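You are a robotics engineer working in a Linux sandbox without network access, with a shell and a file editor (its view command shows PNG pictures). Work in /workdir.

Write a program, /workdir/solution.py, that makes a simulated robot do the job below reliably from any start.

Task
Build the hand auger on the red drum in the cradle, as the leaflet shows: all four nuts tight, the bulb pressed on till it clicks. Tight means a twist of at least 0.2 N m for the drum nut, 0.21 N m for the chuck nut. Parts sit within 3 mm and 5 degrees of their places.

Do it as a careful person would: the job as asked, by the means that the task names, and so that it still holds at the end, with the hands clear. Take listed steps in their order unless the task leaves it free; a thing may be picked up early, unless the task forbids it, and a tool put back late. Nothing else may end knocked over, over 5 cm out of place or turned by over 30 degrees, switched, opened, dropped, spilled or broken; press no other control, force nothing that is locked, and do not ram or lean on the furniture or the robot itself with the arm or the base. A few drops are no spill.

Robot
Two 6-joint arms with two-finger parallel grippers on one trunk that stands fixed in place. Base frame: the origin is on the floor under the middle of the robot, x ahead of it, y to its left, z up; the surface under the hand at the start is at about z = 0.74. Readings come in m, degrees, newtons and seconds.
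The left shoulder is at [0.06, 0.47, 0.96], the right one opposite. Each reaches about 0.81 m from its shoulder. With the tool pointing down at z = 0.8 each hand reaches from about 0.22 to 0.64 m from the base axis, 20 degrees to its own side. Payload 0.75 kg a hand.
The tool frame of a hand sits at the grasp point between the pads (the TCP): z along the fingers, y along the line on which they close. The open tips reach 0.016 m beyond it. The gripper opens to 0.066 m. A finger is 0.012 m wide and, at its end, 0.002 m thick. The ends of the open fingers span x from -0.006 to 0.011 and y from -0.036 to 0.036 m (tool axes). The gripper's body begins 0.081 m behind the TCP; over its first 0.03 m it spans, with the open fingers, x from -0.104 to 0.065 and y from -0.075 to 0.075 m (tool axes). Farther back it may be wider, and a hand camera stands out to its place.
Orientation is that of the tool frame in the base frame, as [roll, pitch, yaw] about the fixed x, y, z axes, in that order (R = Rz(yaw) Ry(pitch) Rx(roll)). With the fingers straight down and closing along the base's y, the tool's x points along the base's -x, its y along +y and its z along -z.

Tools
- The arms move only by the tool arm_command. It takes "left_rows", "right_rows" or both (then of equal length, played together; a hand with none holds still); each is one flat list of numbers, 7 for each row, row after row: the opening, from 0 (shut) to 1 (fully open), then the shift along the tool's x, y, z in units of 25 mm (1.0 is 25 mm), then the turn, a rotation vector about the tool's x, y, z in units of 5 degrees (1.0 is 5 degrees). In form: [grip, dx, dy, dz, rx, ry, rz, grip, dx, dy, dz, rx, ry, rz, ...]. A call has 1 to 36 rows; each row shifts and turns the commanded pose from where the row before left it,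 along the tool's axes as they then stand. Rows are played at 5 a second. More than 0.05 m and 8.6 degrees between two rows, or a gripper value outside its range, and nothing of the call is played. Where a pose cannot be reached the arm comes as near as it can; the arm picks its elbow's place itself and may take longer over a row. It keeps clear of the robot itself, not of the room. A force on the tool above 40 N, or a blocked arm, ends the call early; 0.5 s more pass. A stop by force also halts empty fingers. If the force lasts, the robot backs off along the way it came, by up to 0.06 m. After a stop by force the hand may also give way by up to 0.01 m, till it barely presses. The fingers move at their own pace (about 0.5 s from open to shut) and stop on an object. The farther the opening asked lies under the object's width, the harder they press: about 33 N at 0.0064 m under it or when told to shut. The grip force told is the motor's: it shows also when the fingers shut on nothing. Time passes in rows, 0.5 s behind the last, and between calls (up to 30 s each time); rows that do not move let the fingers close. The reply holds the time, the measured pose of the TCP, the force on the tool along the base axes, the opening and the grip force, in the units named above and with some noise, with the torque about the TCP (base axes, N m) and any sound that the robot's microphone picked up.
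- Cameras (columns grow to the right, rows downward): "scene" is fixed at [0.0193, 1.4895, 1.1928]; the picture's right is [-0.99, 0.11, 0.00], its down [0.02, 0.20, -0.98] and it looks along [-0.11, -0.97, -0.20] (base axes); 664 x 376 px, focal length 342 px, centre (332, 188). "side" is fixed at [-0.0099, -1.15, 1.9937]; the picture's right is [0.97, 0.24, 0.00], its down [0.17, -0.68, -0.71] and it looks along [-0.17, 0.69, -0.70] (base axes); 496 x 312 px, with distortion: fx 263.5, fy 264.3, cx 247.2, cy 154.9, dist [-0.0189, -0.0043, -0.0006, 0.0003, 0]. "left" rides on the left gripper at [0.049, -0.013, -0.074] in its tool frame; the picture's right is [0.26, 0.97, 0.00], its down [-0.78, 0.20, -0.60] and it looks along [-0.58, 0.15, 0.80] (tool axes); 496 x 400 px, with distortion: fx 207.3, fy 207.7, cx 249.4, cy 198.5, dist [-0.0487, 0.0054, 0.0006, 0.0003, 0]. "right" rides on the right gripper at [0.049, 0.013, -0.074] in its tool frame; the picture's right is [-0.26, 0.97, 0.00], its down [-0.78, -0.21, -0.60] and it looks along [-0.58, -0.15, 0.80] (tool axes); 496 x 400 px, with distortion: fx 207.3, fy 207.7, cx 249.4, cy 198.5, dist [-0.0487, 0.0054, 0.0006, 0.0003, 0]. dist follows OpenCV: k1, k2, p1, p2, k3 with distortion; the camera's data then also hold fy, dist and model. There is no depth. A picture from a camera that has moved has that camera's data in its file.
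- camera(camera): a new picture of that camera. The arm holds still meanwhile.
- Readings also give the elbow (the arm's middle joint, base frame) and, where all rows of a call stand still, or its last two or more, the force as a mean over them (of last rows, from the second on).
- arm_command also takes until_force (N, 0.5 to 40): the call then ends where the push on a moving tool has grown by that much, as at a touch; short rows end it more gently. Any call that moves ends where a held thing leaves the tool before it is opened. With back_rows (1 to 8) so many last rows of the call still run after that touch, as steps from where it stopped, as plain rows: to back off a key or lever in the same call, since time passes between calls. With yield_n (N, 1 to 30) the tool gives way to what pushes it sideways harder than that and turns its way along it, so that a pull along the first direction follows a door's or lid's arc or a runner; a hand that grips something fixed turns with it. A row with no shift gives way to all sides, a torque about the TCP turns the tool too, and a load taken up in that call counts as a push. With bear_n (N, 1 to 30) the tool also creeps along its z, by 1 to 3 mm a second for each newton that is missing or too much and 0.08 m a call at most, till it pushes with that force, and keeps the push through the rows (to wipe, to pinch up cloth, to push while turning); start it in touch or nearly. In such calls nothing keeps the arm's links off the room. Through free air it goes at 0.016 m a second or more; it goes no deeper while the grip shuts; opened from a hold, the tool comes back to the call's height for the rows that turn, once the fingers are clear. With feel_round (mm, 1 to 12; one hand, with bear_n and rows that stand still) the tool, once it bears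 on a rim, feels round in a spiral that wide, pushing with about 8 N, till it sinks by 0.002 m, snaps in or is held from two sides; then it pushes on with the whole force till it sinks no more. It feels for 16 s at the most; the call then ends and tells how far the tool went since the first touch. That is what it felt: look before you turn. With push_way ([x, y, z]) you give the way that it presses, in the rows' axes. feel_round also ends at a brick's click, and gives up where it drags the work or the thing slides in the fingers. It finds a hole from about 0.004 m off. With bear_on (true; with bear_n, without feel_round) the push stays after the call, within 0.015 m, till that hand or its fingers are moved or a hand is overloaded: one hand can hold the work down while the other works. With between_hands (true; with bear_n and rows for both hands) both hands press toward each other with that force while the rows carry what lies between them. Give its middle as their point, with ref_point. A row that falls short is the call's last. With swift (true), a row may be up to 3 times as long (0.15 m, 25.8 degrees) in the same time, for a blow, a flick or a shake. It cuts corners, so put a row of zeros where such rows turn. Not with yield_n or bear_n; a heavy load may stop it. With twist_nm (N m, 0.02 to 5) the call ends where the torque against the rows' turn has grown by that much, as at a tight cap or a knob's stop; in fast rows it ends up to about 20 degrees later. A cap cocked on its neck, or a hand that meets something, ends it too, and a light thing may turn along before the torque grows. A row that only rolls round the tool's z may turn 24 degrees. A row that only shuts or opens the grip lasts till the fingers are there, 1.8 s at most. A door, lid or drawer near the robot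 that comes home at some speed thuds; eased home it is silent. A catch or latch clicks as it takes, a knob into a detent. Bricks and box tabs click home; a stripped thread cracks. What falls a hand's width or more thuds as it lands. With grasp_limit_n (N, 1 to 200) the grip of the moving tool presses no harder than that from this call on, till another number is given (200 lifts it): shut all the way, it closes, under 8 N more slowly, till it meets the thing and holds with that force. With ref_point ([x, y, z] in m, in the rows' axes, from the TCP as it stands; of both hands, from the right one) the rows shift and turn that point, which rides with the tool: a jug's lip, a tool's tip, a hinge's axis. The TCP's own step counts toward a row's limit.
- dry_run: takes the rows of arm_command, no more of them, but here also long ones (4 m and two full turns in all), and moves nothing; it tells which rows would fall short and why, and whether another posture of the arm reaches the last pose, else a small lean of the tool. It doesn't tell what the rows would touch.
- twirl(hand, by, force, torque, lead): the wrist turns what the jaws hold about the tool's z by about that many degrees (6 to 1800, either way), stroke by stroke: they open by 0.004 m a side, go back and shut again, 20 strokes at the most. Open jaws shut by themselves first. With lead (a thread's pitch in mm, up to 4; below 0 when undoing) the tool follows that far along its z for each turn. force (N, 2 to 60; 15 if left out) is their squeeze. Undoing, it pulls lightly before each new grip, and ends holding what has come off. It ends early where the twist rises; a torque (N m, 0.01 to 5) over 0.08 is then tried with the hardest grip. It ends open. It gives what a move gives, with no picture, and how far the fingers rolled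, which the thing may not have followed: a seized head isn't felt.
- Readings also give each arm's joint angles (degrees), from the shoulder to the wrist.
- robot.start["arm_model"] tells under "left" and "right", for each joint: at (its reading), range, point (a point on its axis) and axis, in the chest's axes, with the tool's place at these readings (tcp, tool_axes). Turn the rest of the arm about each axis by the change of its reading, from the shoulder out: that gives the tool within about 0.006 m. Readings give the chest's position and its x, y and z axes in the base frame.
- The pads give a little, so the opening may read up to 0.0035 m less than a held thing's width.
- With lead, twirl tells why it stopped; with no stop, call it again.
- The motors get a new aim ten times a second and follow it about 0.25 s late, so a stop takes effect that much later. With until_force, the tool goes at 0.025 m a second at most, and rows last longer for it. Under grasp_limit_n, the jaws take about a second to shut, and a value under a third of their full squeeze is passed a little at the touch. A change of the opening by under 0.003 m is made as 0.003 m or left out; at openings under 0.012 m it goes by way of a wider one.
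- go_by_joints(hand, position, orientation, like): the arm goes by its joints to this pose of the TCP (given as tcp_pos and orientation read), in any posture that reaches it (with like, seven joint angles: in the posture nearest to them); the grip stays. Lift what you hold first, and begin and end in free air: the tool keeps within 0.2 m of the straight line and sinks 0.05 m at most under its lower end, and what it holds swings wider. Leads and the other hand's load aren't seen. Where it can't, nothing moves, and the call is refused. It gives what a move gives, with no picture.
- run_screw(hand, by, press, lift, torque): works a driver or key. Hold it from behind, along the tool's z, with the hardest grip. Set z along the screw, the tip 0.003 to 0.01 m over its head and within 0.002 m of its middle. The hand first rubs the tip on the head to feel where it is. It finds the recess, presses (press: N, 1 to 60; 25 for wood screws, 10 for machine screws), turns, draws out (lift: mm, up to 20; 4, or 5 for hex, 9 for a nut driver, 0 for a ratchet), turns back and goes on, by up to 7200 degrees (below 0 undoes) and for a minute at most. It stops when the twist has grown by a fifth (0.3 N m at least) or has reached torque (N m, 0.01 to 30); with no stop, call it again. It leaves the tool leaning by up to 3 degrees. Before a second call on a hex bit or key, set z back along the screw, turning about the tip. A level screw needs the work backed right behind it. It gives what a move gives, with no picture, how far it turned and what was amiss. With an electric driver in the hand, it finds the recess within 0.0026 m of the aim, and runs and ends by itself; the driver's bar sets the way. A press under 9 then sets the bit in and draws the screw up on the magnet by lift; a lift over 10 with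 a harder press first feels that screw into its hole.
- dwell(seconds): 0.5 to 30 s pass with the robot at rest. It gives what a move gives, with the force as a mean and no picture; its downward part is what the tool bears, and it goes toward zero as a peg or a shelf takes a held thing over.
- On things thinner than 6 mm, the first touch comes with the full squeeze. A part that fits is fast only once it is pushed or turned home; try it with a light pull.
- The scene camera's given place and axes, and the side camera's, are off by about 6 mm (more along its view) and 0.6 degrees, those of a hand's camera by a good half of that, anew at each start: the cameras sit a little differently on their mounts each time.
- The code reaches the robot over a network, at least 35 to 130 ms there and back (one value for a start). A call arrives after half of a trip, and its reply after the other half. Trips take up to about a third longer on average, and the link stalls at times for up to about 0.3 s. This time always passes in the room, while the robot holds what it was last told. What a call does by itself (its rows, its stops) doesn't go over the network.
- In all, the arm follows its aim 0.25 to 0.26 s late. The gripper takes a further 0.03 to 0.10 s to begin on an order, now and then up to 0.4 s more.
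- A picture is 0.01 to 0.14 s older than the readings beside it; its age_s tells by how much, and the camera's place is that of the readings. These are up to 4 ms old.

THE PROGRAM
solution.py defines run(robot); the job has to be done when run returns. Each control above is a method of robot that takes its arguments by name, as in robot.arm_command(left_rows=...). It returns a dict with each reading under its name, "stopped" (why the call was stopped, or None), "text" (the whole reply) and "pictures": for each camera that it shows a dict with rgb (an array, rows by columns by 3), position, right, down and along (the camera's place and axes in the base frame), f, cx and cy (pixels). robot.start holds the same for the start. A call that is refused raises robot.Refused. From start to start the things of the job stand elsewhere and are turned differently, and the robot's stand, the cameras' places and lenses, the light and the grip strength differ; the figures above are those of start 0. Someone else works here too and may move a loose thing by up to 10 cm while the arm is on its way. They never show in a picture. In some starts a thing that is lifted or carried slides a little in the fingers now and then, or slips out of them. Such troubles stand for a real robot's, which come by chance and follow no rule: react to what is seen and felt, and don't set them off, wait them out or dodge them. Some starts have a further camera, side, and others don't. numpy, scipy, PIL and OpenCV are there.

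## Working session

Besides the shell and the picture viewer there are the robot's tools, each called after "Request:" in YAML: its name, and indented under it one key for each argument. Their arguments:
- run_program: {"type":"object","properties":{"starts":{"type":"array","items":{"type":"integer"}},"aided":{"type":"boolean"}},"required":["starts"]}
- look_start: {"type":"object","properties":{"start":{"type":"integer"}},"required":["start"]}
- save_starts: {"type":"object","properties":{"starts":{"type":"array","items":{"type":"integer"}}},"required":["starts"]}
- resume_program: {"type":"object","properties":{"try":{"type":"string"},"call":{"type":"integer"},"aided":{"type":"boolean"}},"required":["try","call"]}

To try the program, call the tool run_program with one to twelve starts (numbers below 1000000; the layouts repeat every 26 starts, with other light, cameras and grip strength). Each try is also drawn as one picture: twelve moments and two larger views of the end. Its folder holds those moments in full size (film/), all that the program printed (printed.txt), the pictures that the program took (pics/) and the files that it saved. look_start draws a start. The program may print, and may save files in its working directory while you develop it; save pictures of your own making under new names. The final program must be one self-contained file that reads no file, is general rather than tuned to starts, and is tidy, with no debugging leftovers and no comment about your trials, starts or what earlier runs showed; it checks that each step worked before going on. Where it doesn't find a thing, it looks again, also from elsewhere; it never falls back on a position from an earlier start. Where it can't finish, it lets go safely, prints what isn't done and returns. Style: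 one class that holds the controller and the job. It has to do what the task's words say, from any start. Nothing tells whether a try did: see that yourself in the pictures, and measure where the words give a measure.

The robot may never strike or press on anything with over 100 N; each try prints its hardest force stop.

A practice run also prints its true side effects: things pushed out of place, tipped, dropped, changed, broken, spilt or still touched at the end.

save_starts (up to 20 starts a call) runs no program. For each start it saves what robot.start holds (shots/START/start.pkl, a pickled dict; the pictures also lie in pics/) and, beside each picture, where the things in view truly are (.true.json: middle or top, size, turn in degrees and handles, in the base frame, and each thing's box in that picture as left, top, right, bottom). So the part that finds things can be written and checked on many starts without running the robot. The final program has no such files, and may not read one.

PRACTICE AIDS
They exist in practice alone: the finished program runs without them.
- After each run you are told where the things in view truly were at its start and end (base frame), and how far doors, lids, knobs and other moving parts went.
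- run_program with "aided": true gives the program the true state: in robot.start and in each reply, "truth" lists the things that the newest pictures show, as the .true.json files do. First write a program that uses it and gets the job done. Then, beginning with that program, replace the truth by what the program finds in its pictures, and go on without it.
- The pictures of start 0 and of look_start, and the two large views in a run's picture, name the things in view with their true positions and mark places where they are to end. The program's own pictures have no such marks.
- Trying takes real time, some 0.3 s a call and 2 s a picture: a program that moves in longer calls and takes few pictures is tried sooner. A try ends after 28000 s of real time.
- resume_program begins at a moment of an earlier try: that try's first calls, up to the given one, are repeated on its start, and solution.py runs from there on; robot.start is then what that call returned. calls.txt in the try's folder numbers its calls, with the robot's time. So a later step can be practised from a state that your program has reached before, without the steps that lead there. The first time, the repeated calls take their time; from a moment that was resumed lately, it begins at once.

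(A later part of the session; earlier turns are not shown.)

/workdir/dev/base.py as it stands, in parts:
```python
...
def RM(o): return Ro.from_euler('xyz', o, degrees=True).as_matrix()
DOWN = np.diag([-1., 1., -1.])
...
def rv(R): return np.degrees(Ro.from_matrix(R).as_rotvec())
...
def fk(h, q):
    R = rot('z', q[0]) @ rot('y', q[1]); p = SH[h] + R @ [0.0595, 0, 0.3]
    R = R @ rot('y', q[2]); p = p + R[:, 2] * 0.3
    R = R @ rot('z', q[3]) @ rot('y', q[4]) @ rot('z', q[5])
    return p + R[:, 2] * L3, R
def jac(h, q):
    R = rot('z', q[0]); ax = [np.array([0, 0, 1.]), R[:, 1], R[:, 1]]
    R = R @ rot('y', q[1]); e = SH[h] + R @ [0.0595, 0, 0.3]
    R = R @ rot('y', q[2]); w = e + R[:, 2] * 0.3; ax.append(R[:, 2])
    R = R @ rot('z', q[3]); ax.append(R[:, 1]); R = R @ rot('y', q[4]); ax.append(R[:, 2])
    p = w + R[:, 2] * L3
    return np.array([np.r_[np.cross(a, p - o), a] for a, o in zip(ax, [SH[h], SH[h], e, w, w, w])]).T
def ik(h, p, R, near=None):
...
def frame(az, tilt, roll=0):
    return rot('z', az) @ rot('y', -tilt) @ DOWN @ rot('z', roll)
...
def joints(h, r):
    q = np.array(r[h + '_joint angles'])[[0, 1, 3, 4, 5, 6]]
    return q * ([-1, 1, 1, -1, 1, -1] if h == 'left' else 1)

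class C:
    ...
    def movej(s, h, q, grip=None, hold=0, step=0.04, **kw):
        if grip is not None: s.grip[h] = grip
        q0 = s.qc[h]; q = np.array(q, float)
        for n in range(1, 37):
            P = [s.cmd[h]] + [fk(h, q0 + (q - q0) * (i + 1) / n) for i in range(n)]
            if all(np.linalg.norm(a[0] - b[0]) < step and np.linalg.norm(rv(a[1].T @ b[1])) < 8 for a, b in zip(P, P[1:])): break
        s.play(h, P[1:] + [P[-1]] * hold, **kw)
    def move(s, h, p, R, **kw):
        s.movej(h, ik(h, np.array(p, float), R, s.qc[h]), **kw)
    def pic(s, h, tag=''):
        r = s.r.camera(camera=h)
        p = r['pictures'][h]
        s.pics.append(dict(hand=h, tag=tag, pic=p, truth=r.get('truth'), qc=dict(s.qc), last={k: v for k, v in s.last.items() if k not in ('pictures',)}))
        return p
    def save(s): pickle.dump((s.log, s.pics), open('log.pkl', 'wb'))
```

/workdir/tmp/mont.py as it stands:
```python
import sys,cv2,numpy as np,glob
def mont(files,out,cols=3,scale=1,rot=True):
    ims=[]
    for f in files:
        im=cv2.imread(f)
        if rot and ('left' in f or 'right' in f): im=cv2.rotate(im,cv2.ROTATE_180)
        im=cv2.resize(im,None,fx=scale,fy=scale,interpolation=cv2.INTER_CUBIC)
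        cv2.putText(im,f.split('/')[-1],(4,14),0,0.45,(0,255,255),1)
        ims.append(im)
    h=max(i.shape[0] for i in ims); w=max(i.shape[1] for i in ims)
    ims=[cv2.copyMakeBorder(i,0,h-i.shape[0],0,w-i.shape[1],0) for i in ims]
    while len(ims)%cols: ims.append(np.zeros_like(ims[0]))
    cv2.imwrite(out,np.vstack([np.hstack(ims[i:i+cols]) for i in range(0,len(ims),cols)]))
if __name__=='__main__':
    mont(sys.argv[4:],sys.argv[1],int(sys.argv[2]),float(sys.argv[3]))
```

```bash
cd /workdir; ls runs; python3 -c "import matplotlib; print(matplotlib.__version__)"; pip list 2>/dev/null
```

```text
003_start8
004_start0
005_start0
006_start0
007_start0
007_start3Traceback (most recent call last):
  File "<string>", line 1, in <module>
    import matplotlib; print(matplotlib.__version__)
    ^^^^^^^^^^^^^^^^^
ModuleNotFoundError: No module named 'matplotlib'
```

```bash
cd /workdir; cat > tmp/id.py <<'E'
import sys
exec(open('dev/base.py').read())
np.set_printoptions(precision=2,suppress=True,linewidth=200)
log,_=pickle.load(open(sys.argv[1]+'/log.pkl','rb'))
for e in log[2:]:
    h=e['h'];r=e['r'];j=int(e['tag'][1])
    if j not in eval(sys.argv[2]): continue
    q=joints(h,r); qi=ik(h,np.array(r[h+'_tcp_pos']),RM(r[h+'_orientation']),q)
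    tau=jac(h,q).T@np.r_[r[h+'_force'],r[h+'_ft_torque']]
    print(e['tag'],'cmd %.2f q %.1f %.2f'%(e['qc'][j],q[j],qi[j]),'e',e['qc']-qi,'tau',tau)
E
python3 tmp/id.py runs/007_start0 "(0,1,2)"
```

```text
j0 cmd -32.03 q -32.4 -32.44 e [ 0.41  0.15  0.83  0.37 -0.58  0.  ] tau [-0.06 -1.59 -1.54 -0.07 -0.54  0.  ]
j0 cmd -32.53 q -32.4 -32.43 e [-0.09  0.16  0.71  0.29 -0.47  0.15] tau [ 0.29 -2.09 -2.32  0.11 -0.79  0.04]
j0 cmd -33.03 q -32.9 -32.83 e [-0.2   0.14  0.67  0.54 -0.71 -0.31] tau [ 0.59 -0.02  1.63  0.1   0.93 -0.02]
j0 cmd -33.53 q -33.3 -33.32 e [-0.21  0.14  0.66  0.31 -0.5  -0.05] tau [ 0.52 -1.87 -1.23  0.1  -0.17 -0.02]
j0 cmd -34.03 q -33.7 -33.69 e [-0.34  0.15  0.6   0.65 -0.45 -0.35] tau [ 0.34 -0.14  1.27  0.13  0.73  0.03]
j0 cmd -34.53 q -34.2 -34.22 e [-0.31  0.13  0.63  0.47 -0.46 -0.18] tau [ 0.36 -2.17 -2.41  0.08 -0.84  0.01]
j0 cmd -35.03 q -34.9 -34.90 e [-0.12  0.16  0.46  0.24 -0.22  0.07] tau [ 0.12 -0.77  0.25 -0.01  0.27 -0.05]
j0 cmd -35.53 q -35.3 -35.28 e [-0.25  0.16  0.39  0.67 -0.14 -0.37] tau [ 0.13 -0.9   0.69  0.04  0.53  0.01]
j0 cmd -36.03 q -35.8 -35.78 e [-0.25  0.12  0.44  0.42 -0.36 -0.26] tau [ 0.23 -1.41 -0.84  0.05 -0.04 -0.01]
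j0 cmd -36.53 q -36.2 -36.25 e [-0.27  0.12  0.43  0.36 -0.15 -0.15] tau [-0.09 -1.58 -1.27  0.09 -0.35  0.07]
j0 cmd -37.03 q -36.8 -36.83 e [-0.19  0.08  0.5   0.54 -0.28 -0.13] tau [ 0.13 -0.72  0.37  0.06  0.32  0.03]
j0 cmd -37.13 q -37.0 -36.98 e [-0.15  0.11  0.44  0.26 -0.25  0.03] tau [ 0.47 -0.88  0.45  0.02  0.54 -0.07]
j0 cmd -37.23 q -37.0 -37.02 e [-0.2   0.09  0.43  0.22 -0.22 -0.07] tau [-0.02 -0.48  0.66  0.11  0.45  0.09]
j0 cmd -37.33 q -37.1 -37.06 e [-0.26  0.06  0.41  0.68 -0.17 -0.57] tau [-0.06 -1.17 -0.36  0.1  -0.01  0.08]
j0 cmd -37.33 q -37.1 -37.08 e [-0.25  0.05  0.39  0.67 -0.14 -0.54] tau [-0.07 -0.9  -0.16  0.07  0.04  0.06]
j0 cmd -37.33 q -37.1 -37.09 e [-0.24  0.02  0.46  0.66 -0.27 -0.53] tau [-0.02 -1.26 -0.42  0.03 -0.01  0.02]
j0 cmd -40.03 q -39.7 -39.68 e [-0.35  0.06  0.28  0.42  0.16 -0.27] tau [ 0.17 -1.9  -2.46 -0.02 -0.92 -0.03]
j0 cmd -39.53 q -39.5 -39.51 e [-0.02  0.08  0.17  0.57  0.04 -0.53] tau [-0.08 -0.72 -0.59  0.05 -0.33  0.06]
j0 cmd -39.03 q -39.0 -38.99 e [-0.04  0.11  0.12  0.83 -0.03 -0.84] tau [-0.65 -0.36 -0.21 -0.11 -0.17  0.01]
j0 cmd -38.53 q -38.7 -38.68 e [ 0.15  0.08  0.14  0.34 -0.03 -0.12] tau [-0.54 -1.14 -1.2  -0.2  -0.4  -0.04]
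j0 cmd -38.03 q -38.0 -38.03 e [ 0.    0.    0.25  0.38 -0.06 -0.36] tau [ 0.25 -0.72 -0.92  0.04 -0.27 -0.02]
j0 cmd -37.53 q -37.5 -37.52 e [-0.    0.03  0.18  0.55 -0.21 -0.5 ] tau [ 0.27 -0.69 -0.11  0.05  0.23 -0.01]
j0 cmd -37.03 q -37.1 -37.11 e [ 0.08 -0.02  0.22  0.4  -0.1  -0.4 ] tau [-0.09 -0.4  -0.11 -0.06  0.04 -0.03]
j0 cmd -36.53 q -36.6 -36.58 e [ 0.05  0.02  0.14  0.35 -0.06 -0.47] tau [-0.22 -0.53 -0.2  -0.02  0.04  0.01]
j0 cmd -36.03 q -36.0 -36.05 e [ 0.03 -0.01  0.15  0.36 -0.04 -0.5 ] tau [ 0.06 -0.73 -0.22  0.01  0.08 -0.03]
j0 cmd -35.93 q -36.0 -36.07 e [ 0.14 -0.01  0.12  0.03 -0.01 -0.05] tau [-0.07 -1.16 -0.95 -0.07 -0.23 -0.02]
j0 cmd -35.83 q -36.0 -35.97 e [ 0.15  0.01  0.06  0.1   0.04 -0.19] tau [-0.28 -0.45 -0.59 -0.07 -0.21 -0.01]
j0 cmd -35.73 q -35.9 -35.91 e [ 0.19 -0.01  0.06  0.07  0.05 -0.13] tau [-0.09 -0.39  0.07 -0.05  0.11 -0.03]
j0 cmd -35.73 q -35.9 -35.86 e [ 0.13 -0.06  0.18  0.11 -0.12 -0.21] tau [-0.01 -0.72 -0.2   0.03 -0.01  0.02]
j0 cmd -36.03 q -35.9 -35.92 e [-0.11 -0.06  0.17 -0.1  -0.12  0.18] tau [ 0.77  0.56  2.12  0.09  1.08 -0.04]
j1 cmd 25.77 q 25.1 25.06 e [-0.05  0.71  0.12  0.5  -0.13 -0.42] tau [-0.1   0.09  1.77 -0.03  0.96  0.  ]
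j1 cmd 25.27 q 25.2 25.18 e [-0.07  0.09  0.12  0.14 -0.72  0.13] tau [ 0.03  1.24  3.31 -0.06  1.68 -0.05]
j1 cmd 24.77 q 25.2 25.21 e [-0.09 -0.44  0.23  0.32 -0.89 -0.04] tau [-0.8   1.66  2.44 -0.11  1.    0.04]
j1 cmd 24.27 q 25.2 25.20 e [-0.04 -0.93  0.21  0.37 -0.48  0.06] tau [ 0.19  0.48 -1.11  0.13 -0.68  0.06]
j1 cmd 23.77 q 25.2 25.17 e [-0.08 -1.4   0.16  0.22 -0.46 -0.04] tau [ 0.11  2.16  0.9  -0.02 -0.01 -0.03]
j1 cmd 23.27 q 25.2 25.16 e [-0.05 -1.88  0.2   0.04 -0.72  0.13] tau [-0.26  2.76  1.63 -0.    0.17  0.04]
j1 cmd 22.77 q 24.7 24.75 e [-0.06 -1.97  0.23  0.29 -0.56  0.01] tau [ 0.4   2.49  0.07  0.03 -0.55 -0.04]
j1 cmd 22.27 q 24.2 24.19 e [-0.06 -1.91  0.26  0.45 -0.55 -0.12] tau [ 0.01  2.41 -0.15 -0.03 -0.69 -0.04]
j1 cmd 21.77 q 23.7 23.72 e [-0.14 -1.94  0.31  0.83 -0.47 -0.48] tau [-0.05  1.6  -1.16 -0.05 -1.04 -0.04]
j1 cmd 21.27 q 23.1 23.11 e [-0.14 -1.84  0.34  0.66 -0.6  -0.53] tau [-0.14  1.18 -1.68 -0.09 -1.3  -0.04]
j1 cmd 20.77 q 22.6 22.61 e [-0.1  -1.84  0.29  0.38 -0.55 -0.36] tau [ 0.44  2.66  0.74  0.01 -0.3  -0.07]
j1 cmd 20.67 q 22.4 22.45 e [-0.13 -1.77  0.33  0.4  -0.76 -0.41] tau [ 0.46  2.28  0.45  0.03 -0.42 -0.06]
j1 cmd 20.57 q 22.0 22.02 e [-0.14 -1.44  0.15  0.83 -0.11 -0.67] tau [-0.18  0.1  -4.07  0.   -2.46  0.02]
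j1 cmd 20.47 q 22.0 21.98 e [-0.12 -1.51  0.12  0.73 -0.11 -0.49] tau [-0.61  1.05 -2.   -0.1  -1.56  0.03]
j1 cmd 20.47 q 22.0 21.97 e [-0.13 -1.49  0.11  0.74 -0.12 -0.5 ] tau [-0.09  1.15 -2.08  0.03 -1.63  0.02]
j1 cmd 20.47 q 21.9 21.95 e [-0.13 -1.47  0.1   0.73 -0.13 -0.49] tau [-0.08  0.77 -2.39  0.05 -1.72  0.04]
j1 cmd 17.77 q 19.6 19.61 e [-0.28 -1.83  0.12  0.94 -0.39 -0.87] tau [-0.28  2.6   0.97  0.02 -0.11  0.04]
j1 cmd 18.27 q 19.6 19.60 e [-0.25 -1.33  0.16  0.44 -0.23 -0.62] tau [ 0.03  1.08 -0.4  -0.06 -0.58 -0.04]
j1 cmd 18.77 q 19.6 19.59 e [-0.23 -0.82  0.18  0.34 -0.36 -0.44] tau [ 0.1   0.89  0.28  0.12 -0.14  0.07]
j1 cmd 19.27 q 19.6 19.53 e [-0.28 -0.25  0.03  0.7   0.12 -0.6 ] tau [ 0.02 -0.07 -0.51  0.04 -0.3   0.02]
j1 cmd 19.77 q 19.6 19.54 e [-0.27  0.24  0.03  0.77  0.13 -0.56] tau [ 0.65 -0.38  1.38  0.1   0.87 -0.03]
j1 cmd 20.27 q 19.9 19.89 e [-0.18  0.39  0.2   0.45  0.01 -0.31] tau [ 0.67 -1.35 -0.23  0.12  0.36 -0.03]
j1 cmd 20.77 q 20.4 20.39 e [-0.18  0.39  0.16  0.45 -0.15 -0.32] tau [-0.28 -0.88  0.17 -0.05  0.33  0.  ]
j1 cmd 21.27 q 21.0 20.99 e [-0.16  0.29  0.16  0.35 -0.25 -0.13] tau [0.2  0.06 1.88 0.03 1.01 0.01]
j1 cmd 21.77 q 21.4 21.35 e [-0.15  0.42  0.15  0.35  0.13 -0.12] tau [ 0.09 -0.84 -0.32  0.03  0.15  0.01]
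j1 cmd 21.87 q 21.7 21.70 e [-0.12  0.18  0.19  0.32 -0.57 -0.07] tau [ 0.27  0.9   4.21  0.02  2.31 -0.01]
j1 cmd 21.97 q 21.7 21.73 e [-0.12  0.24  0.2   0.32 -0.64 -0.07] tau [ 0.58  0.27  2.39  0.07  1.53 -0.05]
j1 cmd 22.07 q 21.7 21.75 e [-0.12  0.32  0.23  0.31 -0.65 -0.06] tau [ 0.56  0.3   2.44  0.07  1.54 -0.03]
j1 cmd 22.07 q 21.7 21.77 e [-0.1   0.31  0.25  0.31 -0.66 -0.05] tau [ 0.47 -0.42  1.69  0.04  1.26 -0.03]
j1 cmd 21.77 q 21.8 21.79 e [-0.1  -0.02  0.33  0.3  -0.81 -0.03] tau [-0.19 -0.18  1.51 -0.04  1.12 -0.  ]
j2 cmd 94.47 q 93.3 93.27 e [-0.09 -0.01  1.2   0.15 -0.39  0.1 ] tau [-0.38 -2.09 -2.16 -0.16 -0.88 -0.05]
j2 cmd 93.97 q 93.4 93.44 e [-0.15 -0.01  0.53  0.44 -0.52 -0.1 ] tau [-0.19 -0.17  1.32  0.02  0.72  0.04]
j2 cmd 93.47 q 93.4 93.43 e [-0.13  0.    0.04  0.09 -0.44  0.02] tau [ 0.54 -0.2   1.54  0.02  1.17 -0.07]
j2 cmd 92.97 q 93.0 93.01 e [-0.01 -0.04 -0.04 -0.16 -0.42  0.32] tau [0.31 1.2  3.99 0.12 2.12 0.02]
j2 cmd 92.47 q 92.5 92.52 e [-0.09 -0.05 -0.05  0.06 -0.4   0.07] tau [0.02 1.21 4.21 0.05 2.23 0.03]
j2 cmd 91.97 q 91.7 91.79 e [-0.05 -0.03  0.19  0.03 -0.46  0.13] tau [-0.48  1.31  4.29 -0.05  2.23  0.06]
j2 cmd 91.47 q 91.5 91.55 e [-0.04 -0.02 -0.07  0.27 -0.4   0.04] tau [-0.42  1.18  4.33 -0.17  2.49 -0.05]
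j2 cmd 90.97 q 90.6 90.55 e [-0.08 -0.13  0.42  0.29 -0.7  -0.01] tau [0.18 0.81 3.67 0.14 2.11 0.07]
j2 cmd 90.47 q 90.6 90.60 e [-0.06 -0.05 -0.13  0.27 -0.41  0.02] tau [0.18 0.7  3.77 0.11 2.36 0.05]
j2 cmd 89.97 q 90.2 90.23 e [-0.04 -0.08 -0.26  0.17 -0.26  0.02] tau [ 0.35  1.01  2.8  -0.    1.66 -0.05]
j2 cmd 89.47 q 89.7 89.68 e [-0.01 -0.11 -0.21 -0.01 -0.38  0.2 ] tau [-0.01  1.39  3.98  0.06  2.3   0.06]
j2 cmd 89.37 q 89.6 89.64 e [-0.01 -0.11 -0.26  0.15 -0.32  0.07] tau [-0.44  1.61  3.91  0.01  1.97  0.07]
j2 cmd 89.27 q 89.5 89.48 e [-0.04 -0.09 -0.2   0.34 -0.4  -0.11] tau [-0.15  1.65  3.78 -0.01  1.99  0.  ]
j2 cmd 89.17 q 89.4 89.45 e [-0.03 -0.08 -0.27  0.32 -0.34 -0.08] tau [-0.36  1.8   4.22  0.02  2.17  0.07]
j2 cmd 89.17 q 89.4 89.33 e [-0.06 -0.13 -0.16  0.35 -0.41 -0.13] tau [-0.58  1.2   3.26 -0.13  1.72 -0.01]
j2 cmd 89.17 q 89.3 89.31 e [-0.07 -0.11 -0.14  0.36 -0.35 -0.15] tau [0.26 1.89 4.46 0.16 2.32 0.07]
j2 cmd 86.47 q 86.2 86.14 e [-0.04 -0.13  0.34  0.39 -0.8  -0.06] tau [ 0.01  1.58  4.14  0.    2.14 -0.01]
j2 cmd 86.97 q 86.0 86.05 e [-0.06 -0.14  0.93  0.4  -0.89 -0.09] tau [-0.37  0.32  1.39 -0.1   0.8  -0.03]
j2 cmd 87.47 q 86.2 86.20 e [-0.08 -0.13  1.27  0.66 -0.74 -0.22] tau [-0.15 -1.96 -2.62 -0.   -1.13  0.02]
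j2 cmd 87.97 q 86.8 86.85 e [-0.07 -0.13  1.12  0.51 -0.59 -0.27] tau [-0.31 -1.86 -2.57 -0.15 -1.12 -0.05]
j2 cmd 88.47 q 87.3 87.42 e [-0.04 -0.13  1.05  0.17 -0.42 -0.15] tau [ 0.61 -1.91 -2.51  0.16 -1.    0.02]
j2 cmd 88.97 q 87.6 87.57 e [-0.07 -0.17  1.41  0.43 -0.74 -0.28] tau [-0.24 -2.16 -2.48 -0.03 -1.17  0.01]
j2 cmd 89.47 q 88.4 88.39 e [-0.06 -0.18  1.09  0.43 -0.71 -0.28] tau [ 0.03 -2.03 -2.86 -0.02 -1.26 -0.03]
j2 cmd 89.97 q 89.3 89.32 e [-0.05 -0.19  0.65  0.18 -0.37 -0.16] tau [ 0.41 -1.18 -2.69  0.02 -1.39 -0.05]
j2 cmd 90.47 q 89.8 89.94 e [-0.08 -0.14  0.54  0.37 -0.2  -0.34] tau [-0.43 -1.87 -3.11 -0.03 -1.34  0.05]
j2 cmd 90.57 q 90.1 90.04 e [-0.05 -0.2   0.53  0.43 -0.13 -0.27] tau [ 0.04 -0.89 -0.81  0.08 -0.39  0.06]
j2 cmd 90.67 q 90.1 90.13 e [-0.08 -0.18  0.55  0.61 -0.17 -0.44] tau [-0.08 -0.52 -0.03  0.04 -0.    0.02]
j2 cmd 90.77 q 90.2 90.29 e [-0.11 -0.16  0.48  0.64 -0.13 -0.49] tau [-0.52 -1.95 -2.77 -0.09 -1.1   0.02]
j2 cmd 90.77 q 90.3 90.25 e [-0.12 -0.2   0.52  0.64 -0.23 -0.5 ] tau [ 0.07 -2.6  -3.51  0.07 -1.42  0.05]
j2 cmd 90.47 q 90.3 90.32 e [-0.09 -0.17  0.16  0.62 -0.49 -0.46] tau [0.08 1.17 3.06 0.04 1.48 0.02]
```

```bash
cd /workdir; cat > tmp/id.py <<'E'
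import sys
exec(open('dev/base.py').read())
np.set_printoptions(precision=2,suppress=True,linewidth=200)
log,_=pickle.load(open(sys.argv[1]+'/log.pkl','rb'))
pp=None
for e in log[2:]:
    h=e['h'];r=e['r'];j=int(e['tag'][1])
    if j not in eval(sys.argv[2]): continue
    q=joints(h,r); p=np.array(r[h+'_tcp_pos'])
    print(e['tag'],'cmd %.2f'%(e['qc'][j]),'q',q,'perr',(p-e['cmd'][0])*1000,'rerr',rv(RM(r[h+'_orientation'])@e['cmd'][1].T),'fk',(fk(h,q)[0]-p)*1000, 't %.1f'%r['clock'])
E
python3 tmp/id.py runs/007_start0 "(3,4,)" | cut -c1-170; python3 tmp/id.py runs/007_start3 "(1,)"| cut -c1-170
```

```text
j3 cmd 4.00 q [-35.9  22.   90.3   2.9  38.3   0.7] perr [-1.21 -0.43 -1.38] rerr [-0.21  0.8  -0.01] fk [-0.21  0.15 -0.71] t 75.7
j3 cmd 3.50 q [-35.9  22.   90.2   3.   38.1   0.7] perr [ 0.24  0.11 -1.21] rerr [ 0.04  0.37 -0.2 ] fk [ 0.   -0.05  0.2 ] t 76.5
j3 cmd 3.00 q [-35.9  22.   90.2   2.7  38.1   0.4] perr [ 0.58  0.46 -1.06] rerr [ 0.07  0.37 -0.04] fk [-0.09 -0.06  0.07] t 77.4
j3 cmd 2.50 q [-35.9  22.   90.2   2.2  38.1   0.4] perr [ 0.63  0.31 -1.11] rerr [ 0.04  0.29 -0.08] fk [-0.13  0.08  0.13] t 78.2
j3 cmd 2.00 q [-35.9  22.   90.2   1.9  38.1   0.2] perr [ 0.87  0.67 -1.07] rerr [0.14 0.23 0.03] fk [-0.12  0.06  0.11] t 79.0
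j3 cmd 1.50 q [-35.9  22.   90.2   1.3  38.1   0.4] perr [ 0.7   0.42 -1.04] rerr [ 0.17  0.23 -0.  ] fk [-0.08  0.12  0.08] t 79.8
j3 cmd 1.00 q [-35.9  22.   90.2   0.7  38.1   0.4] perr [ 0.54  0.28 -0.82] rerr [0.13 0.27 0.01] fk [-0.05  0.08 -0.14] t 80.5
j3 cmd 0.50 q [-35.9  22.   90.2   0.2  38.1   0.4] perr [ 0.87  0.24 -0.9 ] rerr [ 0.02  0.23 -0.08] fk [-0.38  0.11 -0.05] t 81.3
j3 cmd 0.00 q [-35.9  22.   90.2  -0.2  38.1   0.4] perr [ 0.8  0.3 -0.8] rerr [ 0.05  0.21 -0.12] fk [-0.18  0.22 -0.15] t 82.1
j3 cmd -0.50 q [-35.9  22.   90.2  -0.8  38.1   0.4] perr [ 0.93  0.16 -0.8 ] rerr [-0.    0.24 -0.01] fk [-0.44  0.17 -0.14] t 82.8
j3 cmd -1.00 q [-35.9  22.   90.2  -1.3  38.1   0.4] perr [ 0.75  0.03 -0.72] rerr [ 0.02  0.22 -0.05] fk [-0.26  0.29 -0.22] t 83.7
j3 cmd -1.10 q [-35.9  22.   90.1  -1.8  38.1   0.6] perr [ 0.27 -0.8  -0.92] rerr [-0.19  0.37 -0.19] fk [0.12 0.12 0.66] t 84.5
j3 cmd -1.20 q [-35.9  22.   90.1  -1.8  38.1   0.6] perr [ 0.5  -0.62 -0.92] rerr [-0.12  0.31 -0.23] fk [0.02 0.12 0.66] t 85.3
j3 cmd -1.30 q [-35.9  22.   90.1  -1.8  38.1   0.6] perr [ 0.62 -0.45 -0.93] rerr [-0.04  0.26 -0.16] fk [0.02 0.12 0.66] t 86.0
j3 cmd -1.30 q [-35.9  22.   90.1  -1.8  38.1   0.6] perr [ 0.62 -0.45 -0.93] rerr [-0.04  0.26 -0.26] fk [0.02 0.12 0.66] t 86.8
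j3 cmd -1.30 q [-35.9  22.   90.1  -1.8  38.1   0.6] perr [ 0.62 -0.45 -1.03] rerr [-0.04  0.26 -0.26] fk [0.02 0.12 0.76] t 87.6
j3 cmd -4.00 q [-35.9  22.   90.1  -4.   38.1   0.2] perr [ 1.13  0.56 -1.08] rerr [ 0.22  0.07 -0.14] fk [ 0.12 -0.06  0.78] t 88.4
j3 cmd -3.50 q [-35.9  22.1  90.1  -4.1  38.3   0.2] perr [-0.18 -0.61 -1.21] rerr [-0.19  0.61  0.16] fk [ 0.15  0.42 -0.3 ] t 89.1
j3 cmd -3.00 q [-35.9  22.1  90.1  -3.5  38.3   0.3] perr [ 0.01 -0.19 -1.16] rerr [-0.05  0.55  0.09] fk [ 0.08  0.19 -0.38] t 89.9
j3 cmd -2.50 q [-35.9  22.1  90.1  -3.3  38.3   0.5] perr [-0.3  -0.76 -1.11] rerr [-0.26  0.6   0.03] fk [ 0.02  0.24 -0.4 ] t 90.8
j3 cmd -2.00 q [-36.   22.1  90.1  -2.1  38.   -0.2] perr [ 1.09 -0.23 -0.77] rerr [-0.09  0.27  0.27] fk [-0.31 -0.31 -0.3 ] t 91.5
j3 cmd -1.50 q [-36.   22.1  90.1  -2.3  38.1   0.5] perr [-0.03 -1.4  -0.84] rerr [-0.27  0.53 -0.04] fk [-0.3  -0.19 -0.35] t 92.5
j3 cmd -1.00 q [-36.   22.1  90.1  -1.4  38.1   0.3] perr [ 0.55 -0.77 -0.82] rerr [-0.12  0.32  0.05] fk [-0.39 -0.11 -0.41] t 93.2
j3 cmd -0.50 q [-36.   22.1  90.1  -1.2  37.9   0.3] perr [ 0.73 -1.44 -0.6 ] rerr [-0.4   0.28  0.19] fk [-0.44 -0.31 -0.27] t 94.2
j3 cmd 0.00 q [-36.   22.1  90.1  -0.7  38.    0.5] perr [ 0.3 -1.4 -0.9] rerr [-0.29  0.34 -0.02] fk [-0.26 -0.16 -0.16] t 95.0
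j3 cmd 0.10 q [-35.9  22.1  90.1  -0.7  38.    0.5] perr [ 0.27 -1.57 -0.9 ] rerr [-0.37  0.39 -0.08] fk [ 0.2   0.61 -0.16] t 95.7
j3 cmd 0.20 q [-35.9  22.1  90.1  -0.7  37.9   0.6] perr [ 0.25 -1.75 -0.9 ] rerr [-0.5   0.36 -0.05] fk [0.34 0.43 0.01] t 96.5
j3 cmd 0.30 q [-35.9  22.1  90.1  -0.7  37.9   0.6] perr [ 0.12 -1.82 -1.1 ] rerr [-0.52  0.5  -0.01] fk [0.34 0.33 0.21] t 97.3
j3 cmd 0.30 q [-35.9  22.1  90.2  -0.7  37.9   0.6] perr [ 0.02 -1.72 -1.2 ] rerr [-0.52  0.5  -0.01] fk [ 0.04  0.53 -0.35] t 98.0
j3 cmd 0.00 q [-35.9  22.1  90.2  -0.7  37.9   0.6] perr [ 0.4 -1.1 -1.4] rerr [-0.29  0.34 -0.12] fk [ 0.04  0.43 -0.15] t 98.8
j4 cmd 41.75 q [-35.9  22.1  90.2  -0.4  41.3   0.4] perr [ 2.15 -1.64 -0.36] rerr [-0.38 -0.22 -0.06] fk [ 0.11  0.32 -0.23] t 99.6
j4 cmd 41.25 q [-35.9  22.1  90.2  -0.5  41.6   0.4] perr [-0.01 -0.32 -1.73] rerr [ 0.02  0.48 -0.01] fk [ 0.11  0.28 -0.1 ] t 100.3
j4 cmd 40.75 q [-35.9  22.1  90.2  -0.6  41.4   0.4] perr [-0.77 -0.1  -2.11] rerr [0.06 0.7  0.05] fk [-0.01  0.43 -0.19] t 101.1
j4 cmd 40.25 q [-35.9  22.1  90.2  -0.6  40.6   0.4] perr [-0.12 -0.49 -1.81] rerr [-0.13  0.58 -0.  ] fk [ 0.12  0.29 -0.03] t 101.9
j4 cmd 39.75 q [-35.9  22.1  90.2  -0.7  40.4   0.4] perr [-0.97  0.01 -2.42] rerr [-0.02  0.88  0.05] fk [0.09 0.15 0.09] t 102.7
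j4 cmd 39.25 q [-35.9  22.1  90.2  -0.7  39.7   0.5] perr [-0.31 -0.48 -1.85] rerr [-0.19  0.63  0.04] fk [-0.05  0.3  -0.18] t 103.4
j4 cmd 38.75 q [-35.9  22.1  90.2  -0.8  38.9   0.5] perr [ 0.55 -1.18 -1.28] rerr [-0.37  0.39  0.04] fk [-0.27  0.3  -0.25] t 104.2
j4 cmd 38.25 q [-35.9  22.1  90.2  -0.5  38.8   0.3] perr [-0.18  0.11 -2.04] rerr [ 0.08  0.56 -0.02] fk [-0.14  0.26 -0.19] t 105.0
j4 cmd 37.75 q [-35.9  22.1  90.1  -0.3  38.2   0.3] perr [ 0.4  0.1 -1.9] rerr [0.09 0.43 0.03] fk [0.21 0.16 0.48] t 105.7
j4 cmd 37.25 q [-35.9  22.1  90.1  -0.4  37.8   0.3] perr [ 0.18 -0.01 -2.08] rerr [ 0.08  0.56 -0.02] fk [0.06 0.28 0.48] t 106.5
j4 cmd 36.75 q [-35.9  22.1  90.1  -0.5  37.5   0.3] perr [-0.43  0.57 -2.37] rerr [0.2  0.72 0.07] fk [ 0.08 -0.12  0.41] t 107.3
j4 cmd 36.65 q [-35.9  22.1  90.1  -0.6  37.2   0.4] perr [-0.27 -0.16 -2.15] rerr [0.02 0.61 0.02] fk [0.29 0.09 0.54] t 108.0
j4 cmd 36.55 q [-35.9  22.1  90.1  -0.6  37.2   0.4] perr [-0.41  0.02 -2.33] rerr [0.07 0.69 0.02] fk [0.19 0.09 0.54] t 108.8
j4 cmd 36.45 q [-35.9  22.1  90.1  -0.6  37.2   0.4] perr [-0.65  0.19 -2.51] rerr [0.13 0.77 0.02] fk [0.19 0.09 0.54] t 109.6
j4 cmd 36.45 q [-35.9  22.1  90.1  -0.6  37.2   0.4] perr [-0.55  0.19 -2.51] rerr [ 0.06  0.82 -0.03] fk [0.09 0.09 0.54] t 110.3
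j4 cmd 36.45 q [-35.9  22.1  90.1  -0.6  37.2   0.4] perr [-0.55  0.19 -2.51] rerr [0.06 0.82 0.07] fk [0.09 0.09 0.54] t 111.1
j4 cmd 33.75 q [-35.9  22.1  90.2  -0.7  34.3   0.5] perr [ 0.04 -0.05 -2.49] rerr [-0.04  0.65  0.05] fk [-0.43  0.16  0.13] t 112.0
j4 cmd 34.25 q [-35.9  22.1  90.4  -0.7  34.    0.5] perr [ 1.01 -0.7  -2.32] rerr [-0.34  0.24  0.05] fk [-0.32  0.03  0.15] t 112.7
j4 cmd 34.75 q [-35.9  22.1  90.5  -0.3  34.9   0.2] perr [-0.31  1.04 -4.36] rerr [0.22 0.58 0.12] fk [ 0.1  -0.11  0.76] t 113.6
j4 cmd 35.25 q [-35.9  22.1  90.5  -0.2  35.    0.2] perr [ 0.58  0.28 -3.62] rerr [-0.02  0.26  0.12] fk [0.28 0.12 0.77] t 114.3
j4 cmd 35.75 q [-35.9  22.1  90.5  -0.3  36.    0.1] perr [-0.53  0.91 -4.09] rerr [0.14 0.64 0.17] fk [0.06 0.18 0.33] t 115.1
j4 cmd 36.25 q [-35.9  22.1  90.5  -0.3  36.6   0.1] perr [-0.73  0.84 -4.37] rerr [0.2  0.72 0.17] fk [0.   0.42 0.45] t 115.9
j4 cmd 36.75 q [-35.9  22.1  90.5  -0.2  37.2  -0. ] perr [-1.13  1.17 -4.37] rerr [0.33 0.75 0.13] fk [0.26 0.44 0.29] t 116.7
j4 cmd 37.25 q [-35.9  22.1  90.5  -0.2  37.2  -0. ] perr [ 0.28  0.09 -3.28] rerr [-0.02  0.26  0.13] fk [0.06 0.64 0.09] t 117.4
j4 cmd 37.75 q [-35.9  22.1  90.5  -0.2  38.   -0.1] perr [-0.3  0.7 -3.6] rerr [0.08 0.56 0.18] fk [-0.11  0.56 -0.1 ] t 118.2
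j4 cmd 37.85 q [-36.   22.1  90.4  -0.2  38.1  -0.1] perr [-0.16  0.42 -3.33] rerr [0.08 0.56 0.28] fk [-0.4  -0.23  0.29] t 119.0
j4 cmd 37.95 q [-36.   22.1  90.4  -0.3  38.1  -0. ] perr [ 0.09  0.04 -3.05] rerr [-0.04  0.4   0.28] fk [-0.53 -0.2   0.19] t 119.8
j4 cmd 38.05 q [-35.9  22.1  90.4  -0.3  38.1   0.1] perr [ 0.33 -0.13 -2.78] rerr [-0.09  0.31  0.18] fk [0.03 0.56 0.09] t 120.6
j4 cmd 38.05 q [-35.9  22.1  90.4  -0.3  38.1   0.1] perr [ 0.33 -0.13 -2.88] rerr [-0.09  0.31  0.18] fk [0.03 0.56 0.19] t 121.4
j4 cmd 37.75 q [-35.9  22.1  90.4  -0.4  38.1   0.2] perr [-0.5  0.3 -3.4] rerr [0.01 0.61 0.13] fk [0.01 0.49 0.19] t 122.1
j1 cmd 25.77 q [-35.8  25.   90.5  -1.   38.    0.8] perr [0.26 0.19 6.48] rerr [-0.73 -0.09 -0.04] fk [-0.29 -0.17  0.29] t 29.9
j1 cmd 25.27 q [-35.8  25.1  90.5  -0.9  38.    0.8] perr [-0.2   0.73  0.76] rerr [-0.38  0.4  -0.04] fk [-0.26 -0.13  0.35] t 30.8
j1 cmd 24.77 q [-35.8  25.1  90.5  -1.1  38.    0.8] perr [-0.73  0.74 -3.97] rerr [-0.16  0.85  0.01] fk [-0.41 -0.18  0.35] t 31.6
j1 cmd 24.27 q [-35.8  25.1  90.5  -1.1  38.    0.8] perr [-1.12  1.03 -8.6 ] rerr [0.08 1.18 0.01] fk [-0.41 -0.18  0.25] t 32.4
j1 cmd 23.77 q [-35.8  25.1  90.5  -0.7  38.    0.7] perr [ -0.99   1.99 -13.23] rerr [ 0.59  1.42 -0.06] fk [-0.41 -0.18  0.14] t 33.3
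j1 cmd 23.27 q [-35.8  24.9  90.4  -0.6  38.2   0.7] perr [ -1.51   2.13 -16.07] rerr [ 0.96  1.78 -0.01] fk [0.02 0.02 0.44] t 34.1
j1 cmd 22.77 q [-35.8  24.5  90.4  -1.   38.2   0.7] perr [ -1.81   1.64 -16.21] rerr [0.67 1.98 0.1 ] fk [-0.16 -0.22 -0.37] t 35.0
j1 cmd 22.27 q [-35.8  24.   90.4  -0.9  38.2   0.7] perr [ -1.77   1.63 -17.15] rerr [0.8  2.01 0.04] fk [ 0.05 -0.12  0.55] t 35.8
j1 cmd 21.77 q [-35.8  23.5  90.4  -0.6  38.2   0.6] perr [ -1.    1.9 -16.2] rerr [0.89 1.83 0.03] fk [-0.23  0.05 -0.43] t 36.6
j1 cmd 21.27 q [-35.8  22.9  90.4  -0.9  38.1   0.6] perr [ -0.79   1.14 -15.55] rerr [0.69 1.85 0.13] fk [-0.38 -0.02  0.02] t 37.5
j1 cmd 20.77 q [-35.8  22.4  90.4  -0.7  38.1   0.4] perr [ -0.86   0.96 -15.2 ] rerr [0.7  1.71 0.08] fk [ 0.04  0.44 -0.35] t 38.3
j1 cmd 20.67 q [-35.8  22.3  90.4  -0.7  38.1   0.4] perr [ -0.68   0.78 -15.25] rerr [0.7  1.71 0.08] fk [-0.11  0.6  -0.3 ] t 39.1
j1 cmd 20.57 q [-35.8  22.2  90.4  -0.7  38.2   0.4] perr [ -0.81   0.9  -15.9 ] rerr [0.76 1.79 0.08] fk [-0.21  0.64  0.18] t 40.0
j1 cmd 20.47 q [-35.8  22.2  90.3  -0.7  38.2   0.4] perr [ -1.04   1.12 -15.85] rerr [0.76 1.79 0.07] fk [ 0.4   0.15 -0.17] t 40.8
j1 cmd 20.47 q [-35.8  22.1  90.3  -0.7  38.2   0.4] perr [ -0.94   1.02 -15.45] rerr [0.76 1.79 0.17] fk [0.35 0.21 0.38] t 41.6
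j1 cmd 20.47 q [-35.8  22.1  90.3  -0.7  38.2   0.4] perr [ -1.04   1.02 -15.15] rerr [0.76 1.79 0.17] fk [0.45 0.21 0.08] t 42.5
j1 cmd 17.77 q [-35.8  19.2  90.3  -0.7  38.1   0.5] perr [ -0.12   0.25 -13.32] rerr [0.6  1.54 0.05] fk [0.37 0.38 0.3 ] t 43.3
j1 cmd 18.27 q [-35.8  19.2  90.3  -0.6  38.    0.4] perr [ 0.04  0.38 -8.17] rerr [0.31 1.01 0.01] fk [0.53 0.29 0.08] t 44.1
j1 cmd 18.77 q [-35.8  19.2  90.4  -0.6  38.    0.4] perr [-0.07  0.38 -3.41] rerr [0.02 0.6  0.01] fk [ 0.25  0.56 -0.6 ] t 45.0
j1 cmd 19.27 q [-35.8  19.2  90.4  -0.9  37.9   0.5] perr [-0.14 -0.13  1.34] rerr [-0.61  0.31  0.1 ] fk [ 0.22  0.37 -0.4 ] t 45.8
j1 cmd 19.77 q [-35.9  19.2  90.4  -0.9  37.8   0.4] perr [ 0.12 -0.38  6.09] rerr [-0.9  -0.09  0.2 ] fk [-0.3  -0.37 -0.21] t 46.6
j1 cmd 20.27 q [-35.9  19.8  90.4  -0.6  37.8   0.3] perr [ 0.32 -0.05  5.05] rerr [-0.64 -0.16  0.16] fk [-0.1  -0.2  -0.13] t 47.5
j1 cmd 20.77 q [-35.9  20.3  90.4  -0.6  38.    0.3] perr [0.14 0.16 4.9 ] rerr [-0.58 -0.07  0.17] fk [-0.37 -0.09 -0.35] t 48.3
j1 cmd 21.27 q [-35.9  20.8  90.4  -0.6  37.8   0.3] perr [ 0.61 -0.26  5.35] rerr [-0.7  -0.24  0.17] fk [-0.32 -0.04 -0.44] t 49.2
j1 cmd 21.77 q [-35.9  21.3  90.4  -0.6  37.9   0.3] perr [ 0.4 -0.   5.1] rerr [-0.64 -0.15  0.18] fk [-0.32 -0.15 -0.37] t 50.0
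j1 cmd 21.87 q [-35.9  21.5  90.4  -0.6  38.    0.3] perr [0.44 0.17 4.25] rerr [-0.58 -0.07  0.18] fk [-0.64 -0.12 -0.64] t 50.8
j1 cmd 21.97 q [-35.9  21.6  90.3  -0.6  38.    0.3] perr [ 0.39 -0.16  4.5 ] rerr [-0.59 -0.07  0.18] fk [-0.18 -0.08 -0.23] t 51.6
j1 cmd 22.07 q [-35.9  21.6  90.3  -0.6  37.9   0.3] perr [ 0.33 -0.1   4.85] rerr [-0.59 -0.07  0.18] fk [ 0.17 -0.36  0.54] t 52.5
j1 cmd 22.07 q [-35.9  21.6  90.3  -0.6  37.9   0.3] perr [ 0.33 -0.1   4.75] rerr [-0.59 -0.07  0.18] fk [ 0.17 -0.36  0.64] t 53.3
j1 cmd 21.77 q [-35.9  21.7  90.3  -0.6  37.9   0.3] perr [ 0.2 -0.   1.8] rerr [-0.41  0.17  0.18] fk [ 0.13 -0.33 -0.21] t 54.1
```

```bash
cd /workdir; cat > dev/e1.py <<'E'
def run(robot):
    c = C(robot)
    c.move('right', [0.36, -0.25, 1.02], DOWN)
    c.move('left', [0.38, 0.12, 0.95], DOWN)
    # right hand looks along +y, camera axis level
    R = frame(70, 54)
    c.move('right', [0.33, -0.10, 1.03], R)
    print(c.q('right'))
    for roll, g in ((0, 1), (0, 0.4), (45, 0.4), (90, 0.4), (90, 1), (90, 0), (135, 0.4), (-45, 0.4), (-90, 0.4), (-90, 1)):
        q = c.qc['left'].copy()
        q[5] = roll - 45
        c.movej('left', q, grip=g, hold=2)
        c.pic('right'); print(c.last['left_opening'])
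    c.save()
E
cat dev/base.py dev/e1.py > solution.py
```

```text
(no output)
```

Request:
run_program:
  starts: [0]
  aided: true

```text
start 0: the program ran to its end; ended at 29 s after 23 calls; force stops 0; side effects: none; picture: runs/008_start0/film.png
truly, at the start (base frame, m): cable coil middle [0.625, 0.358, 0.838], turned -96.0 degrees; drum cover middle [0.421, 0.311, 0.804], turned -60.0 degrees; thrust ring middle [0.614, 0.204, 0.744], turned 58.0 degrees; pistol grip middle [0.591, -0.093, 0.763], turned 2.0 degrees; cable collet middle [0.393, 0.027, 0.747], turned 149.0 degrees; drum nut middle [0.321, -0.046, 0.747], turned -125.0 degrees; drum nut middle [0.661, -0.163, 0.747], turned 102.0 degrees; drum nut middle [0.53, -0.211, 0.747], turned -40.0 degrees; chuck nut middle [0.319, -0.193, 0.758], turned 10.0 degrees; auger bulb middle [0.412, -0.236, 0.763], turned 11.0 degrees; auger parts board middle [0.4, -0.115, 0.749], turned -90.0 degrees; auger drum middle [0.538, 0.1, 0.787], turned -90.0 degrees; thick washer middle [0.407, -0.319, 0.758], turned -90.0 degrees; thick washer middle [0.407, -0.373, 0.758], turned -90.0 degrees; sleeve board middle [0.435, -0.4, 0.751], turned -90.0 degrees; thumb nut middle [0.407, -0.427, 0.756], turned -90.0 degrees
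truly, at the end (base frame, m): cable coil middle [0.625, 0.358, 0.838], turned -96.0 degrees; drum cover middle [0.421, 0.311, 0.804], turned -60.0 degrees; thrust ring middle [0.614, 0.204, 0.744], turned 58.0 degrees; pistol grip middle [0.591, -0.093, 0.763], turned 2.0 degrees; cable collet middle [0.393, 0.027, 0.747], turned 149.0 degrees; drum nut middle [0.321, -0.046, 0.747], turned -125.0 degrees; drum nut middle [0.53, -0.211, 0.747], turned -40.0 degrees; chuck nut middle [0.319, -0.193, 0.758], turned 10.0 degrees; auger bulb middle [0.412, -0.236, 0.763], turned 11.0 degrees; auger drum middle [0.538, 0.1, 0.787], turned -90.0 degrees; auger parts board middle [0.4, -0.115, 0.749], turned -90.0 degrees; sleeve board middle [0.435, -0.4, 0.751], turned -90.0 degrees; thumb nut middle [0.407, -0.427, 0.756], turned -90.0 degrees
[ 45.1  -4.6 118.1  52.8  25.7 -65.5]
0.066
0.026
0.026
0.026
0.066
0.0
0.026
0.026
0.026
0.066
```

```bash
cd /workdir; F=($(ls runs/008_start0/pics/*right.png | tail -n +2)); python3 tmp/mont.py tmp/v.png 4 1 ${F[@]}
```

```text
(no output)
```

View /workdir/tmp/v.png

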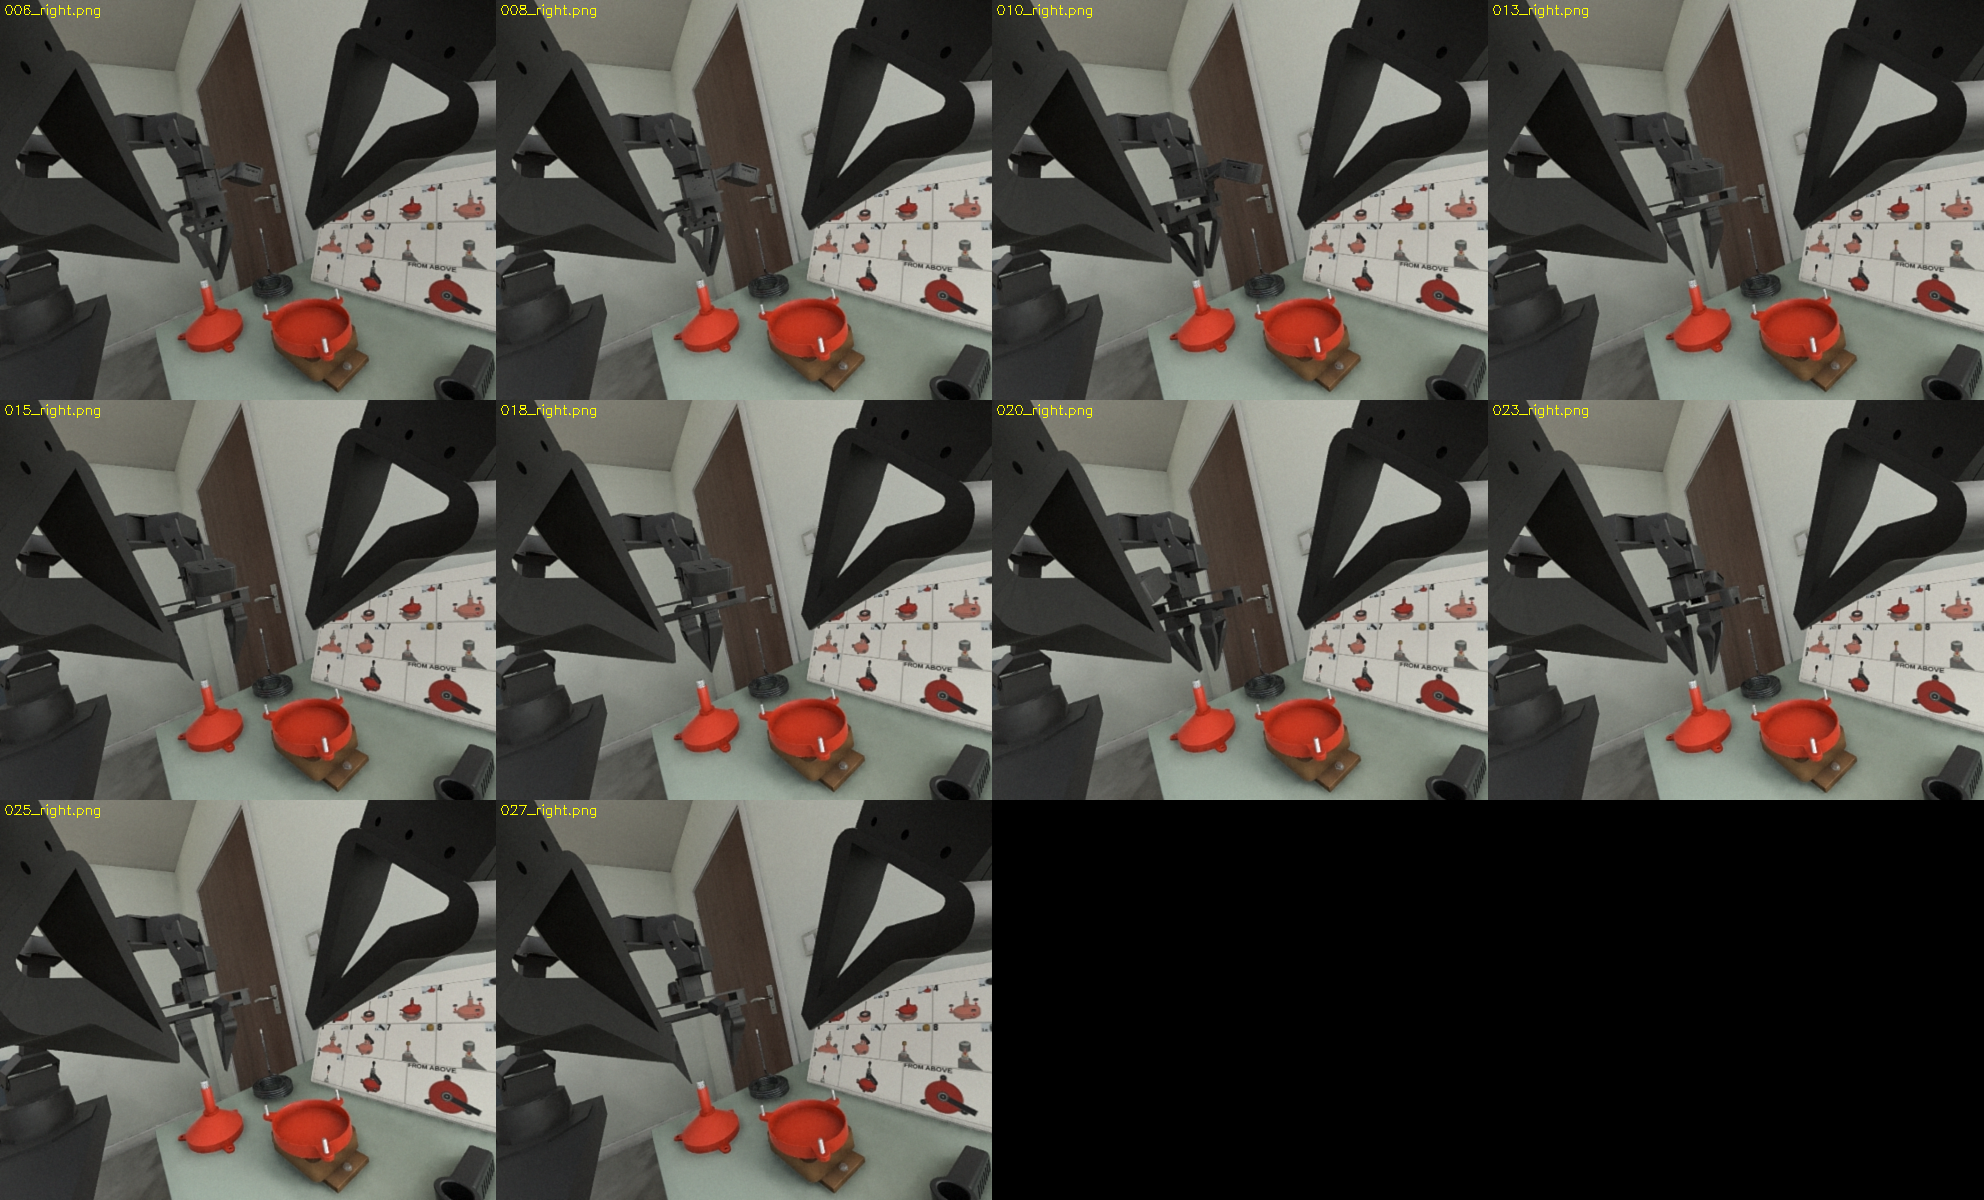

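```bash
cd /workdir; cat > dev/e1.py <<'E'
def run(robot):
    c = C(robot)
    c.move('right', [0.36, -0.25, 1.02], DOWN)
    c.move('left', [0.38, 0.12, 0.98], DOWN)
    R = frame(70, 54)
    c.move('right', [0.34, -0.07, 1.04], R)
    c.move('left', [0.40, 0.08, 0.99], DOWN)
    for roll, g in ((-14, 0.4), (31, 0.4), (76, 0.4), (76, 1), (166, 0.4), (-59, 0.4), (-104, 0.4), (-104, 1)):
        q = c.qc['left'].copy()
        q[5] = roll - 49
        c.movej('left', q, grip=g, hold=2)
        c.pic('right'); print(c.last['left_opening'])
    c.save()
E
cat dev/base.py dev/e1.py > solution.py
```

```text
(no output)
```

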